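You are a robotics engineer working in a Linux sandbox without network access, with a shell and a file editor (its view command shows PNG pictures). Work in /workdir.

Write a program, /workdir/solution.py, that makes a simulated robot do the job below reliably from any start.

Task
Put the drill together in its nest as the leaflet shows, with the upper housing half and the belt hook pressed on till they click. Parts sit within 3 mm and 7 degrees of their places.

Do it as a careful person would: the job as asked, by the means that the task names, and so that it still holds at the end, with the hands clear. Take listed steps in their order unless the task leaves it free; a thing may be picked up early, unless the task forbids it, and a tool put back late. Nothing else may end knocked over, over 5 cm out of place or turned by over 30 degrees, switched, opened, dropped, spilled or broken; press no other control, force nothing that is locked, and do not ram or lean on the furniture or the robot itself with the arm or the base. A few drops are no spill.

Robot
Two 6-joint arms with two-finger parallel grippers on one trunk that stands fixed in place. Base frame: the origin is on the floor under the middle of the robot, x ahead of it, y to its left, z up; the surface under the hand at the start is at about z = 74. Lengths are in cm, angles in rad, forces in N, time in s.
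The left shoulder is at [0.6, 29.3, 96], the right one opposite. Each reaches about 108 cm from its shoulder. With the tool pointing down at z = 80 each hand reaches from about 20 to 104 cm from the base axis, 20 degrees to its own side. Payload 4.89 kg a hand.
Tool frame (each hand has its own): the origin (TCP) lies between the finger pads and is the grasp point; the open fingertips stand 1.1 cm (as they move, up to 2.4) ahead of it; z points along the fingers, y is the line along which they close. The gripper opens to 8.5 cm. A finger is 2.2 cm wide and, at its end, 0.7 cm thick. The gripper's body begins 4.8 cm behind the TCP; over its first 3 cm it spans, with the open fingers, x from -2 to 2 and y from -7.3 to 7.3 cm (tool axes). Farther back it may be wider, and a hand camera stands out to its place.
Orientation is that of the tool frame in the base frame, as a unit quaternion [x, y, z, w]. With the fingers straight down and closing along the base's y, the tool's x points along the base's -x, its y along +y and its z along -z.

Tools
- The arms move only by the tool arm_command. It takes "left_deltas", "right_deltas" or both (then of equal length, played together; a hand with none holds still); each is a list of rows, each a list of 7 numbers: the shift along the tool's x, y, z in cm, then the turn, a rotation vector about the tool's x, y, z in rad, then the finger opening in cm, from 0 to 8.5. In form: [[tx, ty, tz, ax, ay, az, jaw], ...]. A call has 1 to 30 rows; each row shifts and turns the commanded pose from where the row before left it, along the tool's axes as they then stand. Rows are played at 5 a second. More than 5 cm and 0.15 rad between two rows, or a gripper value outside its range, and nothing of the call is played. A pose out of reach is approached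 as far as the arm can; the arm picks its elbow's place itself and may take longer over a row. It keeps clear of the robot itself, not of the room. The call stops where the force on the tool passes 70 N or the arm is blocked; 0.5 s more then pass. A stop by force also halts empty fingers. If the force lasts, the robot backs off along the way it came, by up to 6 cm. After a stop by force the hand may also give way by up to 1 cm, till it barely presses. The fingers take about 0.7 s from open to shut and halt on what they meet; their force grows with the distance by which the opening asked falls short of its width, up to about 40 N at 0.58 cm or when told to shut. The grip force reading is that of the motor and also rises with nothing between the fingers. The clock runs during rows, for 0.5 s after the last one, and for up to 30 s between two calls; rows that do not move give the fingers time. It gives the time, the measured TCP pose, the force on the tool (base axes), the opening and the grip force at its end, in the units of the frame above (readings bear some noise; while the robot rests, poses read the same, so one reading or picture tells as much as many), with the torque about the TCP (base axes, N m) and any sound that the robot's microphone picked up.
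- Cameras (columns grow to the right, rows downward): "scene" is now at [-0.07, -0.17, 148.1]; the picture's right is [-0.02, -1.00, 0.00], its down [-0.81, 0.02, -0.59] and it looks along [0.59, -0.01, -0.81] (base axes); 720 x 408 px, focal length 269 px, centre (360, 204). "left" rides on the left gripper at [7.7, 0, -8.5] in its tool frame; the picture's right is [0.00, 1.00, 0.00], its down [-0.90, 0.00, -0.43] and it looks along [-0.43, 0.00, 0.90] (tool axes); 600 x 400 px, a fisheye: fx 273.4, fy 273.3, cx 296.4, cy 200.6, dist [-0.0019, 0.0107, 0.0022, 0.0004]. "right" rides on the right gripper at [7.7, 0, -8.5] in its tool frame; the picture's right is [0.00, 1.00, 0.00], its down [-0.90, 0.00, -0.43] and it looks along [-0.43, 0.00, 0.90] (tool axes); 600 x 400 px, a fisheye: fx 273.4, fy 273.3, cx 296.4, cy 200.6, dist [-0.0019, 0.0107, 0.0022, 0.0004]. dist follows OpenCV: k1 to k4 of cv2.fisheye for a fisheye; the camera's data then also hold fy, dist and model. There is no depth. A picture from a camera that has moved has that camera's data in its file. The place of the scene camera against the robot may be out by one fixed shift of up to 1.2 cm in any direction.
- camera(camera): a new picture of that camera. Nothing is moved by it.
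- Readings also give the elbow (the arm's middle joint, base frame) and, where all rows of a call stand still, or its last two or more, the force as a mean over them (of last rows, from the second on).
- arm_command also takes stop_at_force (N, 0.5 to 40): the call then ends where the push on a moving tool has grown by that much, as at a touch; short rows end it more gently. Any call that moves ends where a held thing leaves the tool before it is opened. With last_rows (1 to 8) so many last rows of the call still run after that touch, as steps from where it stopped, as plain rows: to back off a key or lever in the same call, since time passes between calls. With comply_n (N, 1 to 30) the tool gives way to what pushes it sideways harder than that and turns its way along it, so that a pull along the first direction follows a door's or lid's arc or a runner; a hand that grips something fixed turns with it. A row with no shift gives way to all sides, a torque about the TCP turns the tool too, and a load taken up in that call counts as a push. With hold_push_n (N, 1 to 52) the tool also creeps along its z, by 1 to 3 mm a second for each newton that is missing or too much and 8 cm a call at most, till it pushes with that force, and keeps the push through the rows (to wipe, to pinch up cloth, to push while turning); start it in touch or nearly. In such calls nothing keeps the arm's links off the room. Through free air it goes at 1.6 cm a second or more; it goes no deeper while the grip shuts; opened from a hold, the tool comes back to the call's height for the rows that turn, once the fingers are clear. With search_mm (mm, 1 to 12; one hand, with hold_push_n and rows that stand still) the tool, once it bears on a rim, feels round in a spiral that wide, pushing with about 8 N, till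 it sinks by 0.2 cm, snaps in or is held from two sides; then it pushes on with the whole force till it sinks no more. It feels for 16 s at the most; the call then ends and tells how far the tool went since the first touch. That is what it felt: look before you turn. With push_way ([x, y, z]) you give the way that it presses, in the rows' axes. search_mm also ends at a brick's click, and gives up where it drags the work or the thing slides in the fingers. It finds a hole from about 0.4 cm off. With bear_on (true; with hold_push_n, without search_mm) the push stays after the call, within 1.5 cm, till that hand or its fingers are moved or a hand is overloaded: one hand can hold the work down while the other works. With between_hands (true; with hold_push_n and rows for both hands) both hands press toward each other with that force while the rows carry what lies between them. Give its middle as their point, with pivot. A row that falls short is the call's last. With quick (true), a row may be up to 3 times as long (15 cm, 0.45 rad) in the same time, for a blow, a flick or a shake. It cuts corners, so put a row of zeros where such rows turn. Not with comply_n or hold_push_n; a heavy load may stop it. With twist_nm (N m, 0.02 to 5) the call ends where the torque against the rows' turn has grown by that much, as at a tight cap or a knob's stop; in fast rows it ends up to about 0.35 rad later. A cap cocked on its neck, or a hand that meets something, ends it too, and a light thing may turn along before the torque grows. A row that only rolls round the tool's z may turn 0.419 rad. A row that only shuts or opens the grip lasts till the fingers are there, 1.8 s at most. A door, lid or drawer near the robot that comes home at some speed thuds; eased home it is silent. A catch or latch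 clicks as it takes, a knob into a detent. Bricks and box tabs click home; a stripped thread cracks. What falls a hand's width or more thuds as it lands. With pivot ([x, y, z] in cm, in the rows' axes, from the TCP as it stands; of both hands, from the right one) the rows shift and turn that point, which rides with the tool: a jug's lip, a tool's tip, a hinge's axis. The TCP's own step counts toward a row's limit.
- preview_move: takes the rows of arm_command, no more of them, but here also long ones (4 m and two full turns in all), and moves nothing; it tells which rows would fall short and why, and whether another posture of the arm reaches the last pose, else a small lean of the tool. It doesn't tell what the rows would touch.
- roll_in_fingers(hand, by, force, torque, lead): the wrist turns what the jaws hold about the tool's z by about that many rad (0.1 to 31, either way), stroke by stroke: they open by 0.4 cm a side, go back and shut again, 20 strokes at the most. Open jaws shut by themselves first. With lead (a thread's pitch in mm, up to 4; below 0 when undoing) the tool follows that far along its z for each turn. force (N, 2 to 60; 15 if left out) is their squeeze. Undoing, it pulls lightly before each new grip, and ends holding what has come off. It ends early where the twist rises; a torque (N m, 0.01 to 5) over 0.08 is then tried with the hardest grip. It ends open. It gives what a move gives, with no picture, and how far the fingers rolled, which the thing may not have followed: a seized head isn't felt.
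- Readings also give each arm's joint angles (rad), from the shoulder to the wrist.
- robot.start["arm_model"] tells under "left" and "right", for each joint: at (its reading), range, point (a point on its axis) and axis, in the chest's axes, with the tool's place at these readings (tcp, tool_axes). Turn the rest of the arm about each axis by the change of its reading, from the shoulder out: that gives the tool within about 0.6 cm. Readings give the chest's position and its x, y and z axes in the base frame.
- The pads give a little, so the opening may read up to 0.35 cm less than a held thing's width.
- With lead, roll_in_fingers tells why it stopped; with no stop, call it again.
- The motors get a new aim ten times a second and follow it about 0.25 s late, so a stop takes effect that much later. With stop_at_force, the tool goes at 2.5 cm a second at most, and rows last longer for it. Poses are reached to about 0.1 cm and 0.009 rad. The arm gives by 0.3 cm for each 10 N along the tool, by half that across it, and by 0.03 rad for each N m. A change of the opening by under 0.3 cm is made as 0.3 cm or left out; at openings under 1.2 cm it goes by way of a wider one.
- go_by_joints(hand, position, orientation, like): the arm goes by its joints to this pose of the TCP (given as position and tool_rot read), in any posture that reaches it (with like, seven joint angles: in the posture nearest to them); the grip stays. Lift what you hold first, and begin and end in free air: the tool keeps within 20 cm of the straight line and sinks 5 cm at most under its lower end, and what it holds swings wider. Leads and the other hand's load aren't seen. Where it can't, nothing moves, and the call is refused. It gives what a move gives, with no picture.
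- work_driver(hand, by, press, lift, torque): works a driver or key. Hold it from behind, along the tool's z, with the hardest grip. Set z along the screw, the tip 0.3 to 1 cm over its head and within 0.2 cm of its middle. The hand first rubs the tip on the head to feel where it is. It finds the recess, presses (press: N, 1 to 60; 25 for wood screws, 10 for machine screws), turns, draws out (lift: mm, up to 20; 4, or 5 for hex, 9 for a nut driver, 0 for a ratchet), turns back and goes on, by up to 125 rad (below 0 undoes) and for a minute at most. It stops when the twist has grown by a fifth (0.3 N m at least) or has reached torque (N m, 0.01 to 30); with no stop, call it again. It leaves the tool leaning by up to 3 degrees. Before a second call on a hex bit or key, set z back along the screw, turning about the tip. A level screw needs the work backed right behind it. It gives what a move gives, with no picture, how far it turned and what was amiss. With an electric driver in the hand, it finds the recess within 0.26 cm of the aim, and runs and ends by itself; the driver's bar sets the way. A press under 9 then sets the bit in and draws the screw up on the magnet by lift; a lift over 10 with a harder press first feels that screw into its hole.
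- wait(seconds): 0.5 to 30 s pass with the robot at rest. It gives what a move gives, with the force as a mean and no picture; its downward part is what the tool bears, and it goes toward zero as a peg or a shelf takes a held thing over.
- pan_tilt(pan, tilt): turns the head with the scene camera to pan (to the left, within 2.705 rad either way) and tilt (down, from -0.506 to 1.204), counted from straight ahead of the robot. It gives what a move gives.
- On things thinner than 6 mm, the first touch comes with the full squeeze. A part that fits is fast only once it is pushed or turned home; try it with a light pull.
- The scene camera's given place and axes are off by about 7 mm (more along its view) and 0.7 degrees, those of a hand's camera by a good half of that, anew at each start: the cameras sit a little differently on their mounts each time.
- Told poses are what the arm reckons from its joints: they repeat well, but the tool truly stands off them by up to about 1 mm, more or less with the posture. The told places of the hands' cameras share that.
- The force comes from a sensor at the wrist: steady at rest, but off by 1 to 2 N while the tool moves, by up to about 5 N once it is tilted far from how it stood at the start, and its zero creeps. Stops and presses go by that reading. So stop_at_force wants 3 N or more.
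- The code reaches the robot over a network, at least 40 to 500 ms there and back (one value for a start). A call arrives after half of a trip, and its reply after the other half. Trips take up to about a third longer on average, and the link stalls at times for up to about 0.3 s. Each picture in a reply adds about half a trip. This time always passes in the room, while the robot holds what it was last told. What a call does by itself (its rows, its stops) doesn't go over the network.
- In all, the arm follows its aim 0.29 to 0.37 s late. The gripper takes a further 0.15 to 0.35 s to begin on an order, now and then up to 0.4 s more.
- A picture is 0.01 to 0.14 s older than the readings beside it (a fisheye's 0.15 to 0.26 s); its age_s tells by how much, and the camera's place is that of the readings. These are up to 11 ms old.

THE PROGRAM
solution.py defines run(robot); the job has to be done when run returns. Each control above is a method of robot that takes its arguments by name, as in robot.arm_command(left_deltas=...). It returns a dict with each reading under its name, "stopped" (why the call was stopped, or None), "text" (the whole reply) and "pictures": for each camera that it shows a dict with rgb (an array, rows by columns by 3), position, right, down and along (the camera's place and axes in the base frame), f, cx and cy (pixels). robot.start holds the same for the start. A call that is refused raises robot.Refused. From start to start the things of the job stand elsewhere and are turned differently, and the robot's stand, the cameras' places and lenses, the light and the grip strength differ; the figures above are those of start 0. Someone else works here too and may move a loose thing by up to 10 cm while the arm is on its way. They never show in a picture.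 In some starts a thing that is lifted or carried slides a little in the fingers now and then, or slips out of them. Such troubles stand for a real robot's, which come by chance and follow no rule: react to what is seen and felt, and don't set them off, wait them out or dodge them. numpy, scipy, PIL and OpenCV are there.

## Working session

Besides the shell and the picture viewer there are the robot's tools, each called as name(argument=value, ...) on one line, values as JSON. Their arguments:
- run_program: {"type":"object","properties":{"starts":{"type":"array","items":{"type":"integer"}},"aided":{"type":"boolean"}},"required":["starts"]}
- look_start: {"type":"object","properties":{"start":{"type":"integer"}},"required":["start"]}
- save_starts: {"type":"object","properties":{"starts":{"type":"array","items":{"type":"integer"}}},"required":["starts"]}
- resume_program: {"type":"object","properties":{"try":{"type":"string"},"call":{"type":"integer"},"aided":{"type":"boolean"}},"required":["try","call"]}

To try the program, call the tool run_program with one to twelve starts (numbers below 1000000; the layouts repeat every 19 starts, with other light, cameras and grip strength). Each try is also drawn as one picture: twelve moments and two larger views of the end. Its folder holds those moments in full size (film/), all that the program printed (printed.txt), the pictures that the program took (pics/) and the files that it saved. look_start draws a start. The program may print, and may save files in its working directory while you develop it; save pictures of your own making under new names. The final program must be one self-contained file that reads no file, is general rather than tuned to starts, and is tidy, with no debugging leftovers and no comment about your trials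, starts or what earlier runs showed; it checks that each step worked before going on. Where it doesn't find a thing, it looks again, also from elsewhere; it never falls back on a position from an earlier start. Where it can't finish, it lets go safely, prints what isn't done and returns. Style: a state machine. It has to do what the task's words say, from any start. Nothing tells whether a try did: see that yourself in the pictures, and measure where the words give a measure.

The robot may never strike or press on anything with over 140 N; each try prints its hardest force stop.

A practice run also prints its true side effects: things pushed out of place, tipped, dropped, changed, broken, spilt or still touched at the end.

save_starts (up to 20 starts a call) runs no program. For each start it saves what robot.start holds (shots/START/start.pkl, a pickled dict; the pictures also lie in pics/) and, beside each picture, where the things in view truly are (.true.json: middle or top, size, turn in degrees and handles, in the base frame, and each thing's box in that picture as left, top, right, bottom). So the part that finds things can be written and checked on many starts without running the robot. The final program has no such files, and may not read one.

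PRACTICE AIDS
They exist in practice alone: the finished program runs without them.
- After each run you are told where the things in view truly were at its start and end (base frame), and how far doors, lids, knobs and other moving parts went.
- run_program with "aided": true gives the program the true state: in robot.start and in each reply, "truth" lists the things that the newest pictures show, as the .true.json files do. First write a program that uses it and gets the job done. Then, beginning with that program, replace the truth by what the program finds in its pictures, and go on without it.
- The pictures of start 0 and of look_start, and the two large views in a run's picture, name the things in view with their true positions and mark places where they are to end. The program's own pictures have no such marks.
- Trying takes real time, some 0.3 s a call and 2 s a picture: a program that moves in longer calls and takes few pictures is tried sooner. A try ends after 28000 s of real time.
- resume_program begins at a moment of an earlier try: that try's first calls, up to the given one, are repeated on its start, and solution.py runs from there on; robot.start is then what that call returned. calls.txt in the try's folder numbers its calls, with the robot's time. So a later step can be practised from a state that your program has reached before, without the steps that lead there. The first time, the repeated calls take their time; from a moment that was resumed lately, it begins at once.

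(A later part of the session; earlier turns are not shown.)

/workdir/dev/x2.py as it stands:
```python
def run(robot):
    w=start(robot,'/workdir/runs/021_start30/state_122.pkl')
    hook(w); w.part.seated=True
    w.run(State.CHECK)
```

```bash
cd /workdir && cat src/h_work.py
```

```text
# ----------------------------------------------------------------------------
# What the robot can do: look, take, put down and press.
# ----------------------------------------------------------------------------

# Where the hands look from, in the frame of the nest: x, y and the turn of the tool.
SURVEY = {"right": [(14, 7, 60), (38, 7, 10), (36, -15, -20), (10, -15, 0)],
          "left": [(-10, -15, 0), (-34, -15, 20), (-36, 7, -10), (-10, 5, -60)]}


def pointing_down(place, height, yaw):
    return shift(place[0], place[1], height) @ turn("z", yaw) @ DOWN


class Slip:
    """What a view tells of how a load has slid down or swung between the fingers. Where
    the camera looks along the way down, only a shift across its sight shows."""

    def __init__(self, load, grip, view):
        self.view, self.shape = view, load.shape
        self.evidence = Evidence(Backdrop(view, []), load.shape, carry(view.tool, load.middle), load.shape.radius + 2)
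        self.pinch = shift(*carry(inverse(grip.pose), grip.pinch))
        down = -view.tool[2, :3] * (1, 0, 1)
        across = np.cross((0, 1, 0), unit((self.pinch - inverse(TOOL_IN_CAMERA))[:3, 3]))
        self.way = down if abs(down @ across) > 0.35 else across
        depth = 2 * (finger_reach(grip.width) - self.pinch[2, 3])
        self.slides, self.swings = np.array(list(itertools.product(
            np.arange(-0.4, depth + 0.2, 0.05), range(-60, 61, 2)))).T
        self.guesses = np.array([shift(*slide * self.way) @ self.about_pinch("y", swing)
                                 for slide, swing in zip(self.slides, self.swings)]) @ load.pose

    def about_pinch(self, axis, degrees):
        return self.pinch @ turn(axis, degrees) @ inverse(self.pinch)

    def agreement(self, pose):
        _, _, edges, length, _ = self.evidence.exactly(self.view.tool @ pose)
        return edges / (length + 1)

    def rough_agreement(self, poses):
        _, _, edges, length, _ = self.evidence.roughly(self.view.tool @ poses, 0.05)
        return edges / (length + 1)

    def fitted(self, pose, freedom, reaches):
        body = Body(self.shape, pose, held=True)
        fit([self.view], [body], [freedom], reaches)
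        return body.pose

    def plain(self):
        """The likeliest pose that is still square to the pads."""
        small, way = self.shape.radius < 5, abs(self.way)
        best = np.argmax(self.rough_agreement(self.guesses) - 0.2 * small * (self.swings != 0)
                         - 0.03 * np.hypot(self.slides / 0.3, self.swings / 5) ** 0.7)
        freedom = np.r_[0.03 + 0.1 * way, np.radians([0.5, 1.5, 0.5])]
        if small:
            freedom = np.r_[0.005 + 0.1 * way, np.radians([0.2, 1.5 if self.swings[best] else 0.1, 0.2])]
        return self.fitted(self.guesses[best], freedom, (3, 2, 1.5))

    def twisted(self):
        """Likely poses of a rounded load, which can twist as it slides."""
        stacks = [self.about_pinch("z", twist) @ self.guesses[::2] for twist in range(-6, 7)]
        merits = np.concatenate([self.rough_agreement(stack) for stack in stacks])
        poses = best_distinct(self.shape, np.concatenate(stacks), merits, 6, 0.5)
        for reaches in ((6, 5, 4, 3, 2), (4, 3, 2, 1.5)):
            poses = [self.fitted(pose, leeway(0.1, 0.1, 1.5, 1.5), reaches) for pose in poses]
        return poses


class Worker:
    """The two arms, and the scene that they see and change."""

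    def __init__(self, robot):
        readings = dict(robot.start)
        self.robot, self.scene = robot, Scene()
        self.arms = [Arm(robot, name, readings) for name in ("left", "right")]
        self.planner = Planner(self.scene, self.arms)
        self.first_views = [arm.view_of(robot.start["pictures"][arm.name]) for arm in self.arms]

    # Moving about

    def park(self, arm):
        place = pointing_down((35, 58 * arm.side), 103, 0)
        if apart(arm.pose, place)[0] > 2:
            arm.travel(place, self.scene.bodies())

    def use(self, arm):
        """Make room for one arm."""
        for other in self.arms:
            if other is not arm:
                self.park(other)

    def within_reach(self, arm, pose, obstacles):
        """The pose, drawn back towards the arm as far as it has to be."""
        back = -turn("z", arm.posture(pose).pan)[:3, 0]
        for distance in (0, 3, 6, 9, 13, 18):
            nearer = shift(*back * distance) @ pose
            if arm.can_be_at(nearer, obstacles, 1.2):
                return nearer
        return None

    def look_from(self, arm, pose):
        self.use(arm)
        arm.travel(pose, self.scene.bodies())
        return arm.look()

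    # Looking

    def look_over_bench(self, arm, height=20.0, yaw=0.0):
        """Pictures of this arm's side of the bench."""
        self.use(arm)
        poses = [pointing_down(carry(self.scene.fixture.pose, (x, y, 0)), TABLE + height, angle + yaw)
                 for x, y, angle in SURVEY[arm.name]]
        poses = [self.within_reach(arm, pose, self.scene.bodies()) for pose in poses]
        return [self.look_from(arm, pose) for pose in poses if pose is not None]

    def calibrate(self, arm, views):
        """Find how a camera sits from the fixtures and the fingers; gives the fixtures' pose."""
        fixture = Body(self.scene.fixture.shape, self.scene.fixture.pose)
        fixture.pose[2, 3] = TABLE
        fit(views, [fixture], [leeway(1.5, 0.02, 0.05, 1.5)], (12, 12, 10, 8, 6, 4, 3, 2, 2), mounts=[arm.mount])
        fingers = Body(pads_shape(views[-1].opening), SAME, held=True, name="fingers")
        fit(views, [fixture, fingers], [leeway(0.5, 0.15, 0.1, 0.5), leeway(0.03, 0.02, 0.02, 0.02)],
            (5, 4, 3, 2, 2, 1.5, 1.5), mounts=[arm.mount])
        return fixture.pose

    def viewpoints(self, arm, part, pose):
        """Two poses of the tool from which a part shows well, and from different sides."""
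        body, obstacles = Body(part.shape, pose), self.scene.bodies(part)
        top = carry(pose, part.shape.corners)[:, 2].max()
        height = max(CRUISE + 1.3, top + (5 if part.small else 9))
        points = carry(pose, part.shape.skin[part.shape.skin_seen(carry(inverse(pose), body.middle + 30 * UP))[0][::3]])
        options = []
        for yaw in range(-180, 180, 30):
            tool = self.within_reach(arm, pointing_down(body.middle, height, yaw), obstacles + [body])
            if tool is not None:
                eye = (tool @ inverse(TOOL_IN_CAMERA))[:3, 3]
                shown = np.ones(len(points), bool)
                for other in obstacles:
                    back = inverse(other.pose)
                    shown &= ~other.shape.hides(carry(back, points), carry(back, eye))
                options.append((shown.mean() + 2 * arm.ease(tool) - 0.03 * np.linalg.norm(eye - body.middle),
                                unit(eye - body.middle), tool))
        if len(options) < 2:
            return None
        pair = max(itertools.combinations(options, 2),
                   key=lambda p: p[0][0] + p[1][0] + 1.5 * min(np.linalg.norm(p[0][1] - p[1][1]), 0.75))
        return sorted((option[2] for option in pair), key=lambda tool: apart(tool, arm.pose)[1])

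    def look_round(self, place):
        """Two pictures of the surroundings of a place."""
        arm = self.nearest_arm(place)
        self.use(arm)
        if arm.jaw < OPEN:
            arm.set_jaw(OPEN)
        pan = arm.posture(pointing_down(place, TABLE + 16, 0)).pan
        poses = [self.within_reach(arm, pointing_down(place, TABLE + 16, pan + yaw), self.scene.bodies())
                 for yaw in (-60, 60)]
        return [self.look_from(arm, pose) for pose in poses if pose is not None]

    def look_closely(self, arm, part):
        """Two close pictures of a part."""
        self.use(arm)
        if arm.jaw < OPEN:
            arm.set_jaw(OPEN)
        tools = self.viewpoints(arm, part, part.pose)
        if tools is None:
            raise Setback(f"the {arm.name} hand cannot get a look at the {part.name}")
        return [self.look_from(arm, tool) for tool in tools]

    def measure(self, part, views):
        """Take a part's pose from close views of it; tells whether they show it."""
        scene = self.scene
        match = scene.match_at(part, part.middle, 0.8, scene.backdrops(part, views))
        note("measure", part, match.pose, quality=match.quality, share=match.share, views=views)
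        on_housing = carry(match.pose, part.shape.middle)[2] > TABLE + 4
        if match.quality < (0.35 if on_housing else 0.5 if part.small else 0.42) or match.share < 0.35:
            return False
        part.lies_at(match.pose)
        return True

    def nearest_arm(self, place):
        return max(self.arms, key=lambda arm: arm.side * place[1])

    # Taking

    def still_there(self, plan):
        """Go above a part and look at it once more."""
        arm, part = plan.arm, plan.part
        before = part.pose @ plan.grip.pose @ shift(z=-APPROACH)
        view = self.look_from(arm, shift(z=arm.lift_needed(before, CRUISE)) @ before)
        self.scene.review([view], part)
        seen = Body(part.shape, part.pose)
        fit([view], [seen], [leeway(0.3, 0.01, 0.1, 4)], (6, 4, 3, 2, 1.5), self.scene.bodies(part))
        distance, angle = apart(seen.pose, part.pose)
        match = self.scene.match_of(part, seen.pose, [view])
        note("relook", part, seen.pose, distance=distance, angle=angle, quality=match.quality, share=match.share)
        if match.share < 0.25:
            return True
        if match.quality < 0.3 or distance > 0.35 or angle > 6:
            return False
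        part.lies_at(seen.pose)
        return True

    def grasp(self, plan):
        """Go down to a part, close the fingers on it and lift it. A low part that is
        only to be set aside is taken right down at the table."""
        arm, part, grip = plan.arm, plan.part, plan.grip
        room = carry(part.pose, grip.tips)[:, 2].min() - part.lowest()
        tool = shift(z=0.03 - room if 0 < room < 0.3 and part.small and not plan.final else 0) @ part.pose @ grip.pose
        before = tool @ shift(z=-APPROACH)
        arm.set_jaw(plan.opening)
        if arm.move(before, stride=1.0, stop_at_force=10):
            raise Setback(f"the hand met something above the {part.name}")
        arm.settle(before)
        arm.move(tool @ inverse(before) @ arm.pose, stride=0.45, stop_at_force=6)
        if apart(arm.pose, tool)[0] > 0.3:
            raise Setback(f"the fingers did not get down to the {part.name}")
        held = inverse(arm.pose) @ part.pose
        arm.set_jaw(grip.width - 0.9)
        note("grasp", part, part.pose, miss=(inverse(tool) @ arm.pose)[:3, 3], width=arm.width, want=grip.width, force=arm.reading("grasp_force"))
        if not self.holds(plan):
            raise Setback(f"the fingers did not close on the {part.name}")
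        arm.load = Body(part.shape, between_pads(held, grip), held=True)
        part.lost(part.middle)
        if (arm.move(shift(z=3) @ arm.pose, stride=0.8, rest=0)
                or arm.move(shift(z=arm.lift_needed(arm.pose, CRUISE)) @ arm.pose, stride=2.0)):
            raise Setback(f"the {part.name} did not come up")

    @staticmethod
    def holds(plan):
        return -0.5 < plan.arm.width - plan.grip.width < 0.25 and plan.arm.reading("grasp_force") > 8

    def measure_load(self, plan, view):
        """See how the part sits in the fingers."""
        load, part = plan.arm.load, plan.part
        if not self.holds(plan):
            raise Setback(f"the {part.name} has slipped out")
        slip = Slip(load, plan.grip, view)
        pose, twists = slip.plain(), part in (self.scene.lower, self.scene.upper)
        if twists:
            pose = max([pose, *slip.twisted()], key=lambda p: slip.agreement(p) + 0.06 * (p is pose))
        note("in hand", part, view.tool @ pose, moved=(pose - load.pose)[:3, 3], turned=np.degrees(step_between(load.pose, pose)[3:]).round(1), quality=slip.agreement(pose), views=[view])
        if slip.agreement(pose) < (0.4 if twists else 0.15):
            raise Setback(f"the {part.name} sits in the fingers in a way that cannot be made out")
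        load.pose = pose

    # Putting

    def lower_onto(self, plan, height):
        """Bring the load to a height over its target, then down till it touches.
        Gives how far short of the target it stays."""
        arm = plan.arm
        entry = shift(z=height) @ plan.tool_at_target()
        if arm.move(entry, stride=0.6, stop_at_force=8):
            return plan.height_left()
        arm.settle(entry)
        note("entry", plan.part, arm.pose @ arm.load.pose, miss=step_between(entry, arm.pose)[:3], save=True)
        beyond = 0.35 if plan.final and plan.part.drop else 0.6
        stopped = arm.move(shift(z=-height - beyond) @ arm.pose, stride=0.2, stop_at_force=6)
        note("touch", plan.part, arm.pose @ arm.load.pose, left=plan.height_left(), stopped=bool(stopped), force=arm.force)
        return plan.height_left()

    def let_go(self, plan):
        arm = plan.arm
        plan.part.lies_at(arm.pose @ arm.load.pose)
        arm.load = None
        arm.set_jaw(plan.grip.width + LET_GO)
        self.withdraw(arm)
        arm.set_jaw(OPEN)

    @staticmethod
    def withdraw(arm):
        """Back out along the fingers, then rise."""
        back = arm.pose @ shift(z=-APPROACH)
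        arm.move(back, stride=0.7, rest=0)
        arm.move(shift(z=max(3.0, arm.lift_needed(back, CRUISE))) @ back, stride=2.0)

    def aim(self, plan):
        """Carry the load over its place, and measure both from there. A housing half
        hides its place, so that is first seen with the hand turned aside."""
        arm, part, scene = plan.arm, plan.part, self.scene
        base = scene.fixture if part is scene.lower else scene.upper if part is scene.hook else scene.lower
        hover = shift(z=part.travel + 2) @ plan.tool_at_target()
        asides = [shift(*hover[:3, 3] + 3 * UP) @ turn("z", yaw) @ pose_of(rotation=hover[:3, :3])
                  for yaw in (55, -55) if part is scene.upper]
        asides = [pose for pose in asides if arm.can_be_at(pose, scene.bodies(), 1.2)
                  and abs(arm.posture(pose).roll - arm.posture(hover).roll) < 90]
        views = [self.look_from(arm, pose) for pose in sorted(asides, key=lambda p: apart(p, arm.pose)[1])[:1] + [hover]]
        self.measure_load(plan, views[-1])
        seen = Body(base.shape, base.pose)
        fit(views, [seen], [leeway(0.2, 0.001, 0.01, 0.5)], (5, 4, 3, 2, 1.5), scene.bodies(base) + [arm.load])
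        note("base", base, seen.pose, moved=step_between(base.pose, seen.pose)[:3], views=views)
        plan.target = seen.pose @ inverse(base.pose) @ plan.aim
        return views

    def make_sure_of_room(self, plan, views):
        """Check that nothing has come to lie where the load and the hand have to go."""
        scene, arm = self.scene, plan.arm
        scene.review(views)
        for part in scene.parts:
            if not part.found and part is not plan.part:
                for match in scene.search(part, views)[:1]:
                    if match.quality > 0.55 and match.share > 0.5:
                        part.lies_at(match.pose)
        if (any(gap(Body(plan.part.shape, plan.target), other, 0.3) < 0.3 for other in scene.loose())
                or not self.planner.can_put(arm, plan.tool_at_target(), plan.grip, scene.bodies(), -0.15)):
            raise Setback(f"there is no room to put the {plan.part.name} down")

    def feel_in(self, plan):
        """Feel round for the pocket with the load."""
        plan.arm.push(8, rows=2, search_mm=4)
        note("search", plan.part, plan.arm.pose @ plan.arm.load.pose, off=step_between(plan.target, plan.arm.pose @ plan.arm.load.pose)[:3], text=True)

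    # Pressing

    @staticmethod
    def push_home(arm):
        """Push harder and harder till there is a click."""
        for force in (14, 25, 35):
            if not arm.clicked:
                arm.push(force, rows=10)
        return arm.clicked

    def push_with_fingertips(self, arm, part):
        """Press on a part from above with the fingers shut; tells whether it clicked."""
        spot = carry(part.pose, part.press_spot)
        self.use(arm)
        arm.set_jaw(0)
        tools = [pointing_down(spot, spot[2] + finger_reach(0) + 1, heading(part.pose[:3, 0]) + yaw)
                 for yaw in (90, -90)]
        tool = max(tools, key=arm.ease)
        arm.travel(shift(z=2) @ tool, self.scene.bodies())
        arm.clicked = False
        arm.move(tool)
        arm.settle(tool)
        touched = arm.move(shift(z=-2) @ arm.pose, stride=0.2, stop_at_force=6)
        clicked = bool(touched) and self.push_home(arm)
        self.withdraw(arm)
        return clicked

    # Checking

    def sits_right(self, part, views):
        """Measure a part at its place; tells whether it sits as it should."""
        scene = self.scene
        if part is not scene.lower and gap(scene.upper, scene.lower, 1) >= 1:
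            fit(views, [scene.lower], [leeway(0.1, 0.001, 0.01, 0.4)], (3, 2, 1.5), scene.bodies(scene.lower))
        goal = min((scene.goal_of(part) @ twin for twin in part.twins), key=lambda pose: apart(pose, part.pose)[1])
        near = Body(part.shape, goal)
        fit(views, [near], [leeway(0.15, 0.1, 2, 2)], (4, 3, 2, 2, 1.5), scene.bodies(part))
        match = scene.match_of(part, near.pose, views)
        first = match.quality
        if match.quality < 0.6:
            guesses = np.array([shift(x, y, z) @ goal for x in (-0.3, 0, 0.3) for y in (-0.3, 0, 0.3)
                                for z in (0, 0.4, 0.8)])
            backdrops = scene.backdrops(part, views)
            others = [locate(part.shape, guesses, backdrops, scene.bodies(part), leeway(0.5, 0.5, 8, 8))]
            others += [scene.match_at(part, near.middle, 0.5, backdrops)] if part.small else []
            other = max(others, key=lambda other: other.quality)
            match = other if other.quality > match.quality + 0.18 else match
        part.lies_at(match.pose)
        distance, angle = part.off_from(part.pose, goal)
        note("seat", part, part.pose, off=(inverse(scene.goal_of(part)) @ part.pose)[:3, 3], angle=angle, q=first, q2=match.quality, views=views)
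        if match.quality < 0.2:
            part.lost(part.middle)
        return part.found and scene.at_goal(part)


def between_pads(held, grip):
    """A part's pose in the tool once the pads have centred it and turned it square."""
    pinched = pose_of(grip.pinch, grip.pose[:3, :3])
    miss = held @ pinched
    square = spin(np.cross(miss[:3, 1], (0, 1, 0))) @ miss[:3, :3]
    return pose_of(miss[:3, 3] * (1, 0, 1), square) @ inverse(pinched)
```

```bash
cd /workdir && cat src/e_arms.py src/f_parts.py
```

```text
# ----------------------------------------------------------------------------
# The arms: reach, clearance and moves.
# ----------------------------------------------------------------------------

CRUISE = TABLE + 7.5    # Nothing that lies or stands loose on the table is higher.
DOWN = pose_of(rotation=np.diag([-1.0, 1.0, -1.0]))
OPEN = 8.5


class Setback(Exception):
    """Something did not go as planned."""


def gap(a, b, most):
    """The clearance between two bodies, up to `most`."""
    if np.linalg.norm(a.position - b.position) > a.shape.radius + b.shape.radius + most:
        return most
    relative = inverse(b.pose) @ a.pose
    most = b.shape.gap_to(carry(relative, a.shape.probes), most)
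    return a.shape.gap_to(carry(inverse(relative), b.shape.probes), most)


def clearance(body, obstacles, most):
    """The clearance of a body from the table and the obstacles, up to `most`."""
    least = min(most, body.lowest() - TABLE)
    for obstacle in obstacles:
        if least <= 0:
            break
        least = gap(body, obstacle, least)
    return least


def hand_at(pose, opening):
    return Body(hand_shape(round(opening, 1)), pose)


class Posture:
    """How an arm stands for a pose of its tool, with the elbow up."""

    UPPER, FORE, WRIST, TOOL, OFFSET = 42.5, 39.2, 10.0, 24.2, 13.4

    def __init__(self, side, pose):
        base = np.array([6.0, 42.0 * side, 96.0])
        wrist = pose[:3, 3] - self.TOOL * pose[:3, 2]
        distance = max(np.linalg.norm((wrist - base)[:2]), self.OFFSET)
        self.pan = heading(wrist - base) + side * np.degrees(np.arcsin(self.OFFSET / distance))
        outward, across = turn("z", self.pan)[:3, :2].T
        link = unit(np.cross(pose[:3, 2], across))
        knuckle = wrist - self.WRIST * link
        span = np.hypot((knuckle - base) @ outward, knuckle[2] - base[2])
        cos = (span ** 2 - self.UPPER ** 2 - self.FORE ** 2) / (2 * self.UPPER * self.FORE)
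        self.bend = np.degrees(np.arccos(np.clip(cos, -1, 1)))
        self.roll = np.degrees(np.arctan2(-link @ pose[:3, 1], -link @ pose[:3, 0]))
        self.joints = np.array([wrist, knuckle, knuckle + side * 12.7 * across])
        self.possible = distance > 28 and 16 < self.bend < 150 and abs(self.roll) < 168


class Arm:
    """One arm with its gripper and camera. Poses are those that the camera tells."""

    def __init__(self, robot, name, readings):
        self.robot, self.name, self.readings = robot, name, readings
        self.side = 1 if name == "left" else -1
        self.mount = Mount()
        self.offset = np.zeros(6)
        self.jaw = OPEN
        self.load = None
        self.clicked = False

    def reading(self, key):
        return np.array(self.readings[f"{self.name}_{key}"], float)

    def told_pose(self):
        return pose_of(self.reading("position"),
                       Rotation.from_quat(self.reading("tool_rot")).as_matrix())

    @property
    def pose(self):
        return shift(*self.mount.bias) @ nudged(self.told_pose(), self.offset)

    @property
    def width(self):
        return float(np.clip(self.reading("grip_width"), 0, OPEN))

    @property
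    def force(self):
        return self.reading("ft_force")

    def view_of(self, picture):
        view = View(picture, self.mount, self.width, [self.load] if self.load else [])
        self.offset = step_between(self.told_pose(), view.reading @ TOOL_IN_CAMERA)
        return view

    def look(self):
        return self.view_of(self.robot.camera(camera=self.name)["pictures"][self.name])

    def posture(self, pose):
        return Posture(self.side, pose)

    def play(self, rows, **options):
        """Play rows of shift and turn; tells why they were stopped, if they were."""
        rows = [[float(v) for v in row] + [float(self.jaw)] for row in rows]
        for first in range(0, len(rows), 30):
            reply = self.robot.arm_command(**{f"{self.name}_deltas": rows[first:first + 30]}, **options)
            self.readings.update(reply)
            self.clicked |= any(sound in str(reply.get("heard")) for sound in ("snap", "click"))
            if reply["stopped"]:
                return reply["stopped"]
        return None

    def move(self, *waypoints, stride=4.5, rest=2, **options):
        """Go straight from waypoint to waypoint."""
        rows, here = [], self.pose
        for waypoint in waypoints:
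            distance, angle = apart(here, waypoint)
            for pose in between(here, waypoint, int(max(distance / stride, angle / 8)) + 1):
                rows.append(step_between(np.eye(4), inverse(here) @ pose))
                here = pose
        return self.play(rows + [np.zeros(6)] * rest, **options)

    def settle(self, target):
        """Creep up on a target close by. The arm moves in steps of about 1 mm and half
        a degree, so the demands are eased from try to try."""
        for ease in (1.0, 1.2, 1.4, 1.7, 2.0):
            step = step_between(self.pose, target)
            if np.linalg.norm(step[:2]) < 0.04 * ease and abs(step[3:]).max() < 0.004 * ease:
                return
            self.move(nudged(self.pose, 0.7 * step), rest=1)

    def push(self, force, rows, **options):
        """Bear down with a force for some rows."""
        self.play([np.zeros(6)] * rows, hold_push_n=force, push_way=(-self.pose[2, :3]).tolist(), **options)

    def set_jaw(self, opening):
        self.jaw = float(np.clip(opening, 0, OPEN))
        self.play([np.zeros(6)] * 4)

    def bodies_at(self, pose):
        """The hand and its load at a pose of the tool."""
        bodies = [hand_at(pose, max(self.width, self.jaw))]
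        return bodies + ([Body(self.load.shape, pose @ self.load.pose)] if self.load else [])

    def ease(self, pose):
        """0 for a pose that the arm takes at ease, less for one at the end of its reach."""
        posture = self.posture(pose)
        if not posture.possible:
            return -np.inf
        return -0.02 * max(0, 45 - posture.bend) - 0.001 * abs(posture.roll) - 0.001 * abs(posture.pan)

    def stands_clear(self, pose, obstacles):
        posture = self.posture(pose)
        return posture.possible and all(
            o.shape.gap_to(carry(inverse(o.pose), posture.joints), 8) >= 8 for o in obstacles)

    def can_be_at(self, pose, obstacles, margin):
        return (self.stands_clear(pose, obstacles)
                and all(clearance(b, obstacles, margin) >= margin for b in self.bodies_at(pose)))

    def lift_needed(self, pose, floor):
        """How far a pose has to rise for hand and load to be above a height."""
        lowest = min(body.lowest() for body in self.bodies_at(pose))
        return max(0.0, floor - lowest)

    def routes(self, start, target):
        """Ways to a target, the shortest first: up, across and down again."""
        for floor in (CRUISE, CRUISE + 5, CRUISE + 11, CRUISE + 21):
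            first, last = (shift(z=self.lift_needed(p, floor)) @ p for p in (start, target))
            middle = shift(*(first[:3, 3] + last[:3, 3]) / 2)
            halves = sum(self.posture(p).roll for p in (first, last)) / 2
            across = [[]]
            for back in (0, 12):
                place = shift(x=-back) @ middle @ DOWN
                place = place @ turn("z", self.posture(place).roll - halves)
                across.append([shift(z=self.lift_needed(place, floor)) @ place])
            for via in across:
                yield [first, *via, last, target]

    def route_to(self, target, obstacles):
        start = self.pose
        for route in self.routes(start, target):
            poses = [route[0]]
            for a, b in zip(route[:-2], route[1:-1]):
                distance, angle = apart(a, b)
                poses += between(a, b, int(max(distance / 2.5, angle / 12)) + 1)
            rolls = [self.posture(p).roll for p in poses]
            if abs(np.diff(rolls)).max() < 60 and all(self.can_be_at(p, obstacles, 0.8) for p in poses[1:]):
                return route
        return None

    def travel(self, target, obstacles):
        route = self.route_to(target, obstacles)
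        if route is None:
            raise Setback(f"the {self.name} arm has no free way")
        stopped = self.move(*route)
        if stopped or apart(self.pose, target)[0] > 1.0:
            raise Setback(f"the {self.name} arm did not arrive: {stopped}")
# ----------------------------------------------------------------------------
# The parts, and what is known of the table.
# ----------------------------------------------------------------------------

SAME = np.eye(4)
HOUSING_IN_NEST = shift(-0.835, 0.465, 4.8)


class Handle:
    """A box within a part, by whose opposite faces it can be taken. axes names the
    directions in which the fingers may close, and final those that do for putting it in;
    cost tells how poor a hold it gives."""

    def __init__(self, xs, ys, zs, axes, final="", yaw=0.0, cost=0.0):
        self.pose = shift(*np.mean([xs, ys, zs], axis=1)) @ turn("z", yaw)
        self.half = np.ptp([xs, ys, zs], axis=1) / 2
        self.axes, self.final, self.cost = axes, final, cost


class Part(Body):
    """A part of the drill. Its axes are those of the housing once it is put in.
    goal: its place in the housing; travel: how far it goes down into that place;
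    rests: other ways in which it can lie; twins: half turns that leave it the same;
    proud: how far it stands above its place until it is pressed home, at its press_spot;
    drop: how far above its place it is let go, as the fingers meet the rim;
    stance: how it is best stood upright on the table."""

    def __init__(self, name, shape, goal=(0, 0, 0), travel=0.0, handles=(), rests=(), twins="",
                 proud=0.0, press_spot=None, drop=0.0, stance=SAME):
        super().__init__(shape, SAME, name=name)
        self.goal, self.travel, self.handles = shift(*goal), travel, handles
        self.proud, self.press_spot, self.drop, self.stance = proud, press_spot, drop, stance
        self.rests = [SAME, *rests]
        self.twins = [SAME, *(turn(axis, 180) for axis in twins)]
        self.found = self.seated = self.clicked = False
        self.last_seen = None
        self.tries = 0

    def lost(self, place):
        self.found, self.seated, self.last_seen = False, False, place

    @property
    def small(self):
        return self.shape.radius < 5

    def off_from(self, pose, other):
        """The distance and the angle between two poses of this part."""
        return min((apart(pose @ twin, other) for twin in self.twins), key=lambda off: off[1])

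    def lies_at(self, pose):
        """Take a measured pose. The drive unit is round, so its roll is left out."""
        if self.name == "drive unit":
            across = unit(np.cross(UP, pose[:3, 0]))
            pose = pose_of(pose[:3, 3], np.c_[pose[:3, 0], across, np.cross(pose[:3, 0], across)])
        self.pose, self.found = pose, True
        self.pose = shift(z=max(0.0, TABLE - self.lowest())) @ pose


def drill_parts():
    """The parts in the order of the leaflet."""
    sides = [turn("x", 90), turn("y", 90)]
    grip = about(2.13, -1.31), about(0.9, -1.63)
    return [
        Part("lower housing half", lower_half_shape(), (0, 0, 0), 4.0,
             [Handle(*grip, (-0.9, 0), "x", "x", yaw=-13)]),
        Part("drive unit", drive_shape(), (5.5, 6.87, -0.05), 2.6,
             [Handle(about(1.1, x), about(radius), (-0.6, 0.0), "y", final, cost=0.9 * (abs(x) - 2))
              for x, radius, final in ((-2, 2.25, "y"), (-3, 2.25, "y"), (-4.2, 2.25, ""), (4.6, 2.1, ""))],
             drop=1.0, stance=turn("y", -2.8)),
        Part("speed trigger", trigger_shape(), (0.445, 1.64, 0), 1.0,
             [Handle((-2.25, -0.22), about(1.32), about(0.93), "yz", "y"),
              Handle((-2.25, 2.2), (-0.66, 1.05), about(0.45), "x")],
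             [turn("x", 90), turn("x", -90), turn("x", 180), turn("y", -90)]),
        Part("motor controller", controller_shape(), (-1.635, -2.76, 0.07), 1.0,
             [Handle(about(1.0), about(1.7), about(0.88), "xyz", "x")], sides + [turn("x", 180)], "z"),
        Part("terminal block", terminal_shape(), (-0.575, -8.755, 0), 1.4,
             [Handle(about(1.76), about(0.63), about(1.37), "xyz", "y")], sides, "xyz"),
        Part("lamp module", lamp_shape(), (2.915, -8.45, 0), 1.0,
             [Handle(about(0.53), about(0.675), about(0.92), "xyz", "y")], sides, "xyz"),
        Part("gear selector", selector_shape(), (1.845, 9.86, 0), 0.9,
             [Handle(about(1.175), (-0.45, 0), about(0.85), "xz", "x"),
              Handle(about(0.56), about(0.45), about(0.28), "y")],
             sides + [turn("x", -90), turn("x", -130)], "y", stance=turn("x", -3)),
        Part("reversing bar", bar_shape(), (-0.385, 3.93, 0), 2.8,
             [Handle(about(0.49), about(0.29), (1.0, 2.74), "xy", "x"),
              Handle(about(0.49), about(0.29), (-2.74, -1.0), "xy", "x")], sides, "xyz"),
        Part("upper housing half", upper_half_shape(), (0, 0, 0), 2.9,
             [Handle(*grip, (0, 1.1), "x", "x", yaw=-13)], proud=0.3, press_spot=(-1.1, -0.4, 2.3)),
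        Part("belt hook", hook_shape(), (0.105, -6.78, 4.7), 0.6,
             [Handle(about(0.84), (-2.86, -1.38), (-0.7, 0.6), "xz", "x"),
              Handle(about(0.7), about(2.86), about(0.3), "y")],
             [turn("y", 90), turn("y", -90), turn("x", 180)], proud=0.45, press_spot=(0, -2.12, 0.6))]


def lying(shape, rest, floor):
    """The pose of a shape that lies on a floor with its middle over the origin."""
    pose = rest @ shift(*-shape.middle)
    return shift(z=floor - carry(pose, shape.corners)[:, 2].min()) @ pose


def guesses_near(shape, rests, place, floor, spread, yaws=(-180, 180)):
    """Poses on a grid around a place, in each rest and turned every way."""
    step = 1.5 * coarseness(shape)
    offsets = step * np.arange(-np.ceil(spread / step), np.ceil(spread / step) + 1)
    turns = np.arange(*yaws, np.degrees(2 * step / np.linalg.norm(shape.high - shape.low)))
    poses = np.array([turn("z", a) @ lying(shape, rest, floor) for rest in rests for a in turns])
    places = np.array([shift(place[0] + x, place[1] + y) for x in offsets for y in offsets
                       if np.hypot(x, y) < spread + step / 2])
    return (places[:, None] @ poses).reshape(-1, 4, 4)


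class Scene:
    """The fixtures, the leaflet and the parts, as far as they have been seen."""

    def __init__(self):
        self.fixture = Part("nest", fixture_shape())
        self.leaflet = Part("leaflet", leaflet_shape())
        self.parts = drill_parts()
        self.lower, *self.inner, self.upper, self.hook = self.parts

    def goal_of(self, part):
        housing = self.fixture.pose @ HOUSING_IN_NEST if part is self.lower else self.lower.pose
        return housing @ part.goal

    def at_goal(self, part):
        distance, angle = part.off_from(part.pose, self.goal_of(part))
        return distance < 0.25 + part.proud and angle < 6

    def bodies(self, *but):
        return [b for b in (self.fixture, self.leaflet, *self.parts) if b.found and b not in but]

    def loose(self, *but):
        return [p for p in self.parts if p.found and not p.seated and p not in but]

    def floor_at(self, part, place):
        """The height of the table, the plate or the housing under a place."""
        if self.lower.found and part is not self.lower and part.small:
            x, y, z = carry(inverse(self.lower.pose), place)
            if self.lower.shape.gap_to(np.array([(x, y, -0.5)]), 2) < (1 if z > -2 else 0):
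                return self.lower.position[2] - 0.6
        local = carry(inverse(self.fixture.pose), place)
        for xs, ys, top, _ in PLATES:
            if xs[0] < local[0] < xs[1] and ys[0] < local[1] < ys[1]:
                return TABLE + top + CHAMFER
        return TABLE

    @staticmethod
    def showing(backdrops, place, count):
        """The backdrops of the views that show a place best."""
        points = place + np.vstack([np.eye(3), -np.eye(3)[:2]])

        def worth(backdrop):
            view = backdrop.view
            distances = np.linalg.norm(points - view.eye, axis=1)
            ranges = view.sample(backdrop.ranges * backdrop.plain, view.pixels(points), cv2.INTER_NEAREST)
            return ((ranges > distances - 0.5) / distances).mean()
        return [b for b in sorted(backdrops, key=worth, reverse=True)[:count] if worth(b) > 0]

    def match_at(self, part, place, spread, backdrops):
        """The best match of a part that lies about a place. Lying flat counts as
        likelier than leaning on something."""
        shape, others = part.shape, self.bodies(part)
        guesses = guesses_near(shape, part.rests, place, self.floor_at(part, place), spread)
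        if part.found:
            guesses = np.concatenate([guesses, [part.pose]])
        leaning = locate(shape, guesses, backdrops, others, leeway(9, 0.5, 10, 90))
        place = carry(leaning.pose, shape.middle)
        floor = self.floor_at(part, place)
        if not part.small or floor > TABLE + 1:
            return leaning
        flat = locate(shape, guesses_near(shape, part.rests, place, floor, 0.5), backdrops, others,
                      leeway(9, 0.12, 0.3, 90))
        alike = part.off_from(flat.pose, leaning.pose)[1] < 25
        if flat.merit < leaning.merit - 0.1 * abs(leaning.merit) * alike:
            return leaning
        flat.pose = shift(z=floor - Body(shape, flat.pose).lowest()) @ flat.pose
        return flat

    def backdrops(self, part, views, wary=False):
        return [Backdrop(view, self.bodies(part) + view.loads, wary) for view in views]

    def search(self, part, views):
        """Matches of a part anywhere in the views, the best first."""
        backdrops = self.backdrops(part, views, wary=True)
        size = part.shape.high - part.shape.low
        plane = shift(z=min(size.min() / 2, 2) + 0.6) @ self.fixture.pose
        places = likely_places(part.shape, backdrops, plane, 8 if part.small else 3)
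        if part.last_seen is not None:
            floor = self.floor_at(part, part.last_seen)
            if floor > TABLE + 1:
                places += likely_places(part.shape, backdrops, shift(z=floor - TABLE - 0.6) @ plane, 4)
        matches = [self.match_at(part, place, 0.4 + 0.17 * size.max(), best)
                   for place in places if (best := self.showing(backdrops, place, 3))]
        return sorted((m for m in matches if m.quality > 0.15), key=lambda match: -match.merit)

    def review(self, views, *but):
        """Give up for lost the loose parts that the views do not show where they were."""
        for part in self.loose(*but):
            near = [view for view in views if np.linalg.norm(view.eye - part.middle) < 32]
            if near:
                match = self.match_of(part, part.pose, near)
                if match.share > 0.5 and match.quality < 0:
                    part.lost(part.middle)

    def find_fixture(self, views):
        guesses = guesses_near(self.fixture.shape, [SAME], (68, -10), TABLE, 42)
        return locate(self.fixture.shape, guesses, [Backdrop(view, []) for view in views], [],
                      leeway(9, 0.3, 0.3, 90))

    def find_leaflet(self, views):
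        """The leaflet stands behind the nest and faces it."""
        guesses = guesses_near(self.leaflet.shape, [SAME], (0, 29), 0, 24, (-40, 40))
        backdrops = [Backdrop(view, [self.fixture]) for view in views]
        return locate(self.leaflet.shape, self.fixture.pose @ guesses, backdrops, [self.fixture],
                      leeway(9, 0.1, 0.1, 90))

    def match_of(self, part, pose, views):
        """How well the views agree with a part at a pose."""
        middle = carry(pose, part.shape.middle)
        return Match(pose, [Evidence(backdrop, part.shape, middle, part.shape.radius + 1)
                            for backdrop in self.backdrops(part, views)])
```

```bash
cd /workdir && cat src/g_plans.py; cat dev/spy.py dev/xp.py dev/build.py dev/res.sh; awk '$1>=290' runs/027_start24/trace.txt | cut -c1-230 | tail -40
```

```text
# ----------------------------------------------------------------------------
# Planning how to take a part and where to put it.
# ----------------------------------------------------------------------------

APPROACH = 2.5      # The last stretch to a part goes along the fingers.
ROOM_FOR_DRILL = Shape([box((-7, 14.5), (4, 10.5), (-5, 5), "orange"), box((-5, 5), (-10.5, 4), (-5, 5), "orange")],
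                       spacing=1.0, patch=1.0)
LET_GO = 0.7        # How much wider than a part the fingers open to let it go.


class Grip:
    """A pose of the tool in a part's frame, with the width between the pads and the
    middle of what they cover."""

    def __init__(self, pose, width, pinch, worth, final):
        self.pose, self.width, self.pinch, self.worth, self.final = pose, width, pinch, worth, final
        self.tips = carry(pose, [(x, y * (width / 2 + 1), finger_reach(width)) for x in (-1.1, 1.1) for y in (-1, 1)])


@functools.lru_cache(maxsize=None)
def grips_on(part):
    """The grips whose pads cover enough of a handle's faces."""
    grips = []
    for handle in part.handles:
        for name, sign, pitch in itertools.product(handle.axes, (1, -1), range(0, 360, 15)):
            axis = "xyz".index(name)
            closing, along = sign * np.eye(3)[axis], np.eye(3)[axis - 1]
            turned = pose_of(rotation=np.c_[np.cross(closing, along), closing, along]) @ turn("y", pitch)
            face = (np.indices((11, 11, 11)).reshape(3, -1).T - 5) / 5.5
            x, _, z = (face[face[:, axis] == 0] * handle.half @ turned[:3, :3]).T
            width, area = 2 * handle.half[axis], 4 * handle.half.prod() / handle.half[axis]
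            asides = (0, 0.4, -0.4, 0.7, -0.7, 1.0, -1.0) if part.small else (0,)
            for aside, tip in itertools.product(asides, np.arange(z.min(), z.max() + 0.5, 0.12)):
                held = (abs(x - aside) < 1.1) & (z < tip) & (z > tip - 3)
                if area * held.mean() > (0.07 if part.small else 0.9):
                    worth = np.log(min(area * held.mean(), 2.5)) - 0.5 * abs(aside) - 0.05 * abs(tip) - handle.cost
                    pose = handle.pose @ turned @ shift(aside, 0, tip - finger_reach(width))
                    pinch = carry(handle.pose @ turned, (x[held].mean(), 0, z[held].mean()))
                    grips.append(Grip(pose, width, pinch, worth, name in handle.final))
    return grips


class Plan:
    """An arm takes a part by a grip and brings it to a target pose."""

    def __init__(self, arm, part, grip, opening, target, final):
        self.arm, self.part, self.grip, self.opening = arm, part, grip, opening
        self.aim, self.target, self.final = target, target, final
        self.misses = 0

    def tool_at_target(self):
        return self.target @ inverse(self.arm.load.pose)

    def height_left(self):
        return self.arm.pose[2, 3] - self.tool_at_target()[2, 3]


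class Planner:
    """Finds the plans that keep hands and parts clear of everything else."""

    def __init__(self, scene, arms):
        self.scene, self.arms = scene, arms

    @staticmethod
    def fits(arm, tools, opening, obstacles, margin):
        return (all(arm.stands_clear(tool, obstacles) for tool in (tools[0], shift(z=9) @ tools[0]))
                and all(clearance(hand_at(tool, opening), obstacles, margin) >= margin for tool in tools))

    def opening_for(self, arm, pose, grip, obstacles, margin):
        """The opening with which the arm can get at a part, if there is one."""
        tool = pose @ grip.pose
        before = tool @ shift(z=-APPROACH)
        if not self.fits(arm, [tool], grip.width, obstacles, min(margin, 0.12)):
            return None
        for extra in (1.6, 0.8):
            way = [tool @ shift(z=-margin), before, *(shift(z=z) @ p for p in (tool, before) for z in (2, 4.5))]
            if self.fits(arm, way, grip.width + extra, obstacles, margin):
                return grip.width + extra
        return None

    def can_put(self, arm, tool, grip, obstacles, margin):
        way = [shift(z=z) @ tool for z in (0, 1.5, 3.5, 6)]
        return self.fits(arm, way, grip.width + LET_GO, obstacles, margin)

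    def candidates(self, part, pose, target, final):
        """The grips that point downward at both ends of a move, the best first."""
        grips = [g for g in grips_on(part) if g.final or not final]
        poses, tips = np.array([g.pose for g in grips]), np.array([g.tips for g in grips])
        worth = np.array([g.worth for g in grips])
        for place, limit, cost in ((pose, 65, 0.012), (target, 32 if final else 65, 0.05 if final else 0.02)):
            tools = place @ poses
            lean = np.degrees(np.arccos(-tools[:, 2, 2].clip(-1, 1)))
            floor = Body(part.shape, place).lowest() - (0 if place is target else 0.5)
            if final and place is target and part.small:
                floor = max(floor, self.scene.lower.position[2])
            room = carry(place, tips)[..., 2].min(1) - floor
            bad = (lean > limit) | (abs(tools[:, 2, 1]) > 0.55) | (room < 0.08)
            worth = np.where(bad, -np.inf, worth - cost * lean - (0 if final else 4) * (0.35 - room).clip(0))
        return [(worth[i], grips[i]) for i in np.argsort(-worth) if np.isfinite(worth[i])]

    def best(self, part, pose, targets, final, obstacles):
        """The best plan that brings a part from a pose to one of the targets."""
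        options = [(worth + arm.ease(pose @ grip.pose) + arm.ease(target @ grip.pose), arm, grip, target)
                   for target in targets for worth, grip in self.candidates(part, pose, target, final)
                   for arm in self.arms]
        options = sorted((o for o in options if np.isfinite(o[0])), key=lambda o: -o[0])
        opening_for = functools.lru_cache(maxsize=None)(
            lambda arm, grip, margin: self.opening_for(arm, pose, grip, obstacles, margin))
        for margin, slack in ((0.4, 0.8), (0.15, 9)):
            for worth, arm, grip, target in options:
                if worth < options[0][0] - slack:
                    break
                if opening_for(arm, grip, margin) and self.can_put(arm, target @ grip.pose, grip, obstacles, 0.07):
                    return Plan(arm, part, grip, opening_for(arm, grip, margin), target, final)
        return None

    def direct(self, part, pose, obstacles):
        """A plan that puts a part straight into its place."""
        target = shift(z=part.drop) @ self.scene.goal_of(part)
        return self.best(part, pose, [target @ twin for twin in part.twins], True, obstacles)

    def room_for_drill(self):
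        return Body(ROOM_FOR_DRILL, self.scene.fixture.pose @ HOUSING_IN_NEST)

    def free_spots(self, part, rest, obstacles):
        """Poses on the bare table with room for the hand all round, the handiest first."""
        frame = self.scene.fixture.pose
        room = 4.5 if part.small else 3.0
        places = carry(frame, np.stack(np.meshgrid(*(np.arange(a + 9, b - 9, 3.0) for a, b in BENCH), [0]), -1))
        places = [p for p in places.reshape(-1, 3)
                  if all(np.isfinite(arm.ease(shift(*p[:2], TABLE + 2) @ DOWN)) for arm in self.arms)]
        places.sort(key=lambda p: np.linalg.norm(p[:2] - (50, 0)) + 0.4 * np.linalg.norm(p - part.position))
        for place in places:
            poses = [shift(*place[:2]) @ turn("z", yaw) @ lying(part.shape, rest, TABLE) for yaw in range(0, 360, 45)]
            poses = [p for p in poses
                     if all(gap(Body(part.shape, p), o, room) >= room for o in [*obstacles, self.room_for_drill()])]
            if poses:
                yield poses

    def aside(self, part, obstacles):
        """A plan that lays a part on a free spot, set upright or nearer to it if it can."""
        for rest in rests_towards_upright(part, part.pose):
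            twins = [t for t in part.twins if (rest @ t)[2, :3] @ part.pose[2, :3] > -0.25]
            twins = {tuple((rest @ t)[2, :3].round() + 0): t for t in twins}.values()
            for spots in itertools.islice(self.free_spots(part, rest, obstacles), 0, 12, 4):
                plan = self.best(part, part.pose, [s @ t for s in spots for t in twins], False, obstacles)
                if plan:
                    return plan
        return None

    def for_part(self, part, final, obstacles):
        return (final and self.direct(part, part.pose, obstacles)) or self.aside(part, obstacles)

    def blocker(self, part, final):
        """The loose part without which there would be a plan for this one."""
        near = sorted(self.scene.loose(part), key=lambda other: gap(part, other, 8))
        return next((other for other in near if gap(part, other, 8) < 8
                     and self.for_part(part, final, self.scene.bodies(part, other))), None)

    def spot_for_load(self, plan):
        """A free spot on which an arm can lay down what it holds."""
        arm, obstacles = plan.arm, self.scene.bodies()
        for rest in rests_towards_upright(plan.part, arm.pose @ arm.load.pose):
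            for spots in itertools.islice(self.free_spots(plan.part, rest, obstacles), 8):
                for spot in sorted(spots, key=lambda s: -arm.ease(s @ inverse(arm.load.pose))):
                    tool = spot @ inverse(arm.load.pose)
                    if (self.can_put(arm, tool, plan.grip, obstacles, 0.02)
                            and arm.route_to(shift(z=4) @ tool, obstacles)):
                        return spot
        return None


def rests_towards_upright(part, pose):
    """The rests that a part can be given in one move, the most upright first."""
    up = pose[2, :3]
    rests = [rest @ twin for rest in (part.stance, *part.rests[1:]) for twin in part.twins]
    upright = max(part.twins, key=lambda twin: twin[2, :3] @ up)
    near = sorted((r for r in rests if r[2, :3] @ up > -0.25),
                  key=lambda r: -(r[2, :3] @ upright[2, :3] + 0.3 * r[2, :3] @ up))
    return near[:1] + [r for r in near[1:] if r[2, :3] @ up > 0.85][:1] or [part.stance]
import pickle, os, re, time, sys
CPU=[0]; PROF={}
np.set_printoptions(precision=2,suppress=True,linewidth=170)
class Spy:
    def __init__(s,r,n=0): s.r=r; s.start=r.start; s.Refused=r.Refused; s.T={}; s.n=n; s.last=r.start; s.keys=set(r.start)
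    def __getattr__(s,k):
        def f(**a):
            s.n+=1; dt=time.process_time()-CPU[0]; fr=sys._getframe(1); names=[]
            while fr: names.append(fr.f_code.co_name); fr=fr.f_back
            key=names[names.index('run')-1] if 'run' in names[1:] else '?'; PROF[key]=PROF.get(key,0)+np.array([dt,0,1,k=='camera']); t0=time.time()
            rep=getattr(s.r,k)(**a); CPU[0]=time.process_time(); PROF[key][1]+=time.time()-t0
            if k!='camera': s.last=rep
            for t in rep.get('truth') or []: s.T[t['name']]=t
            new={q:rep[q] for q in rep if q not in s.keys and q not in('truth','stopped','text','taken') and 'joints allow' not in q and not q.startswith('stopped in') and not q.startswith(('left_','right_'))}
            if new: out('   NEW',s.n,str(new)[:300])
            if rep.get('stopped') and 'as much as was asked' not in rep['stopped']: out('   STOP',s.n,rep['stopped'][:200])
            return rep
        return f
TRACE=open('trace.txt','w'); LOG=[]; J=[None]
def out(*a): print(*a,file=TRACE,flush=True)
_print=print
def print(*a,**k):
    _print(*a,**k)
    if 'file' not in k: _print('##',*a,file=TRACE,flush=True)
def state(w):
    p=w.plan; P=w.scene.parts
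    return dict(m=[(a.mount.pose,a.mount.bias,a.offset,a.jaw,a.load and a.load.pose) for a in w.arms],b=[(b.pose,b.found,b.seated,b.last_seen) for b in [w.scene.fixture,w.scene.leaflet]+P],
      plan=p and (w.arms.index(p.arm),P.index(p.part),p.grip.pose,p.grip.width,p.opening,p.target,p.final,p.grip.pinch,p.aim),part=w.part and P.index(w.part),final=w.final,n=w.robot.n,r={k:v for k,v in w.arms[0].readings.items() if k.startswith(('left_','right_'))})
def restore(w,d):
    P=w.scene.parts
    if d['plan']:
        a,p,g,wd,o,t,f,pi,ai=d['plan']; w.plan=Plan(w.arms[a],P[p],Grip(g,wd,pi,0,f),o,t,f); w.plan.aim=ai
    for a,(p,b,o,j,l) in zip(w.arms,d['m']):
        a.mount.pose,a.mount.bias,a.offset,a.jaw=p,b,o,j
        if l is not None: a.load=Body(w.plan.part.shape,l,True)
    for b,(p,f,s,l) in zip([w.scene.fixture,w.scene.leaflet]+P,d['b']): b.pose,b.found,b.seated,b.last_seen=p,f,s,l
    for b in P[8:]: b.clicked=b.seated
    w.part=None if d['part'] is None else P[d['part']]; w.final=d['final']
def note(tag,part,pose,save=False,views=None,text=False,**k):
    w=J[0]; s=f"{w.robot.n:3} {tag} {(part.name or '').replace('housing ','').split()[-2:][0][:7]}"
    for a,b in k.items(): s+=f' {a}='+(f'{b:.2f}' if isinstance(b,(float,np.floating)) or getattr(b,'ndim',1)==0 else str(b))
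    t=w.robot.T.get(part.name)
    if t and pose is not None and tag not in('entry','touch','search','grasp'): s+=f" | e-t{carry(pose,part.shape.middle)-t['centre']} t{t['tilt']}"
    if text: s+=' | '+' '.join(l for l in w.robot.last['text'].split('\n') if not re.match(r'(left_|right_|time|chest|head|truth)',l))[:400]
    out(s)
    if save: pickle.dump(state(w),open(f'state_{w.robot.n}.pkl','wb'))
    if views:
        LOG.append(dict(tag=tag,n=w.robot.n,name=part.name,pose=pose,state=state(w),truth=dict(w.robot.T),views=[dict(rgb=v.rgb,reading=v.reading,hand=[a.mount for a in w.arms].index(v.mount),opening=v.opening,focal=v.focal,centre=v.centre,distortion=v.distortion) for v in views]))
        pickle.dump(LOG[-1],open('views.pkl','ab'))
def start(robot,resume=None):
    d=resume and pickle.load(open(resume,'rb'))
    if d:
        st=dict(robot.start); st['pictures']={h:robot.camera(camera=h)['pictures'][h] for h in('left','right')}
    spy=Spy(robot,d['n']+2 if d else 0)
    if d: spy.start=st
    w=J[0]=Job(spy)
    if d: restore(w,d)
    return w
_report=Job.report
def report(w):
    _report(w); out('PROF',' '.join(f'{k}={v.round().astype(int).tolist()}' for k,v in PROF.items()))
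Job.report=report
def run(robot): start(robot).run()
MOST_SETBACKS=8; MOST_TRIES=12
import sys,glob
src=''.join(open(f).read().rstrip('\n')+'\n\n\n' for f in sorted(glob.glob('/workdir/src/*.py')))
for extra in sys.argv[1:]: src+=open(extra).read()+'\n\n'
open('/workdir/solution.py','w').write(src.rstrip('\n')+'\n')
compile(src,'solution.py','exec')
#!/bin/bash
# usage: res.sh RUN N [STATE] [extra python lines]
cat > /workdir/dev/x2.py <<EOT
def run(robot):
    w=start(robot,'/workdir/runs/$1/state_$2.pkl')
    $4
    w.run(State.${3:-CHOOSE})
EOT
cd /workdir && python dev/build.py dev/spy.py dev/xp.py dev/x2.py
292 in hand upper moved=[ 0.   -0.    0.01] turned=[-0.1 -0.1  0. ] quality=0.70 | e-t[ 0.09  0.11 -0.09] t0
292 base lower moved=[0.07 0.01 0.  ] | e-t[-0.04  0.16 -0.05] t0
295 entry upper miss=[ 0.02 -0.03  0.04]
296 touch upper left=0.11 stopped=True force=[ 0.3 -0.1  0.6]
296 prepress upper
   NEW 298 {'heard': 'snap'}
298 pressed upper left=0.00 clicked=True
306 seat upper off=[0.01 0.06 0.07] angle=0.25 q=0.64 q2=0.64 | e-t[0.05 0.15 0.04] t0
306 choose belt
311 measure belt quality=0.86 share=1.00 | e-t[ 0.01  0.06 -0.05] t0
313 relook belt distance=0.04 angle=0.09 quality=0.80 share=1.00 | e-t[-0.03  0.04 -0.05] t0
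317 grasp belt miss=[-0.09 -0.05  0.03] width=1.68 want=1.68 force=32.60
321 in hand belt moved=[-0.   -0.   -0.02] turned=[-0. -0. -0.] quality=0.68 | e-t[ 0.01  0.06 -0.11] t1
321 base upper moved=[0.21 0.01 0.  ] | e-t[0.26 0.16 0.04] t0
325 entry belt miss=[-0.01 -0.   -0.03]
326 touch belt left=0.58 stopped=True force=[-0.4  0.1  1.2]
326 prepress belt
   NEW 331 {'the right tool went since the first touch': [0.02, -0.36, 0.05], 'heard': 'pop'}
331 search belt off=[-0.11 -0.24 -0.18] | right joints allow a turn about the tool's z of: [2.618, -3.491] the right tool went since the first touch: [0.02, -0.36, 0.05] heard: pop
331 pressed belt left=-0.18 clicked=False
339 seat belt off=[-0.13 -0.    0.05] angle=4.93 q=0.54 q2=0.54 | e-t[ 0.04  0.1  -0.19] t6
   NEW 349 {'heard': 'snap'}
356 seat belt off=[-0.04  0.01  0.06] angle=1.07 q=0.60 q2=0.60 | e-t[ 0.06  0.11 -0.19] t0
PROF survey=[8, 43, 18, 8] inspect=[63, 136, 50, 22] take=[20, 188, 111, 14] set_aside=[0, 16, 9, 1] put_in=[5, 181, 92, 11] check=[1, 90, 45, 22] look_inside=[1, 11, 4, 2] press=[0, 69, 15, 0] press_again=[1, 20, 12, 0] finish=[1
```

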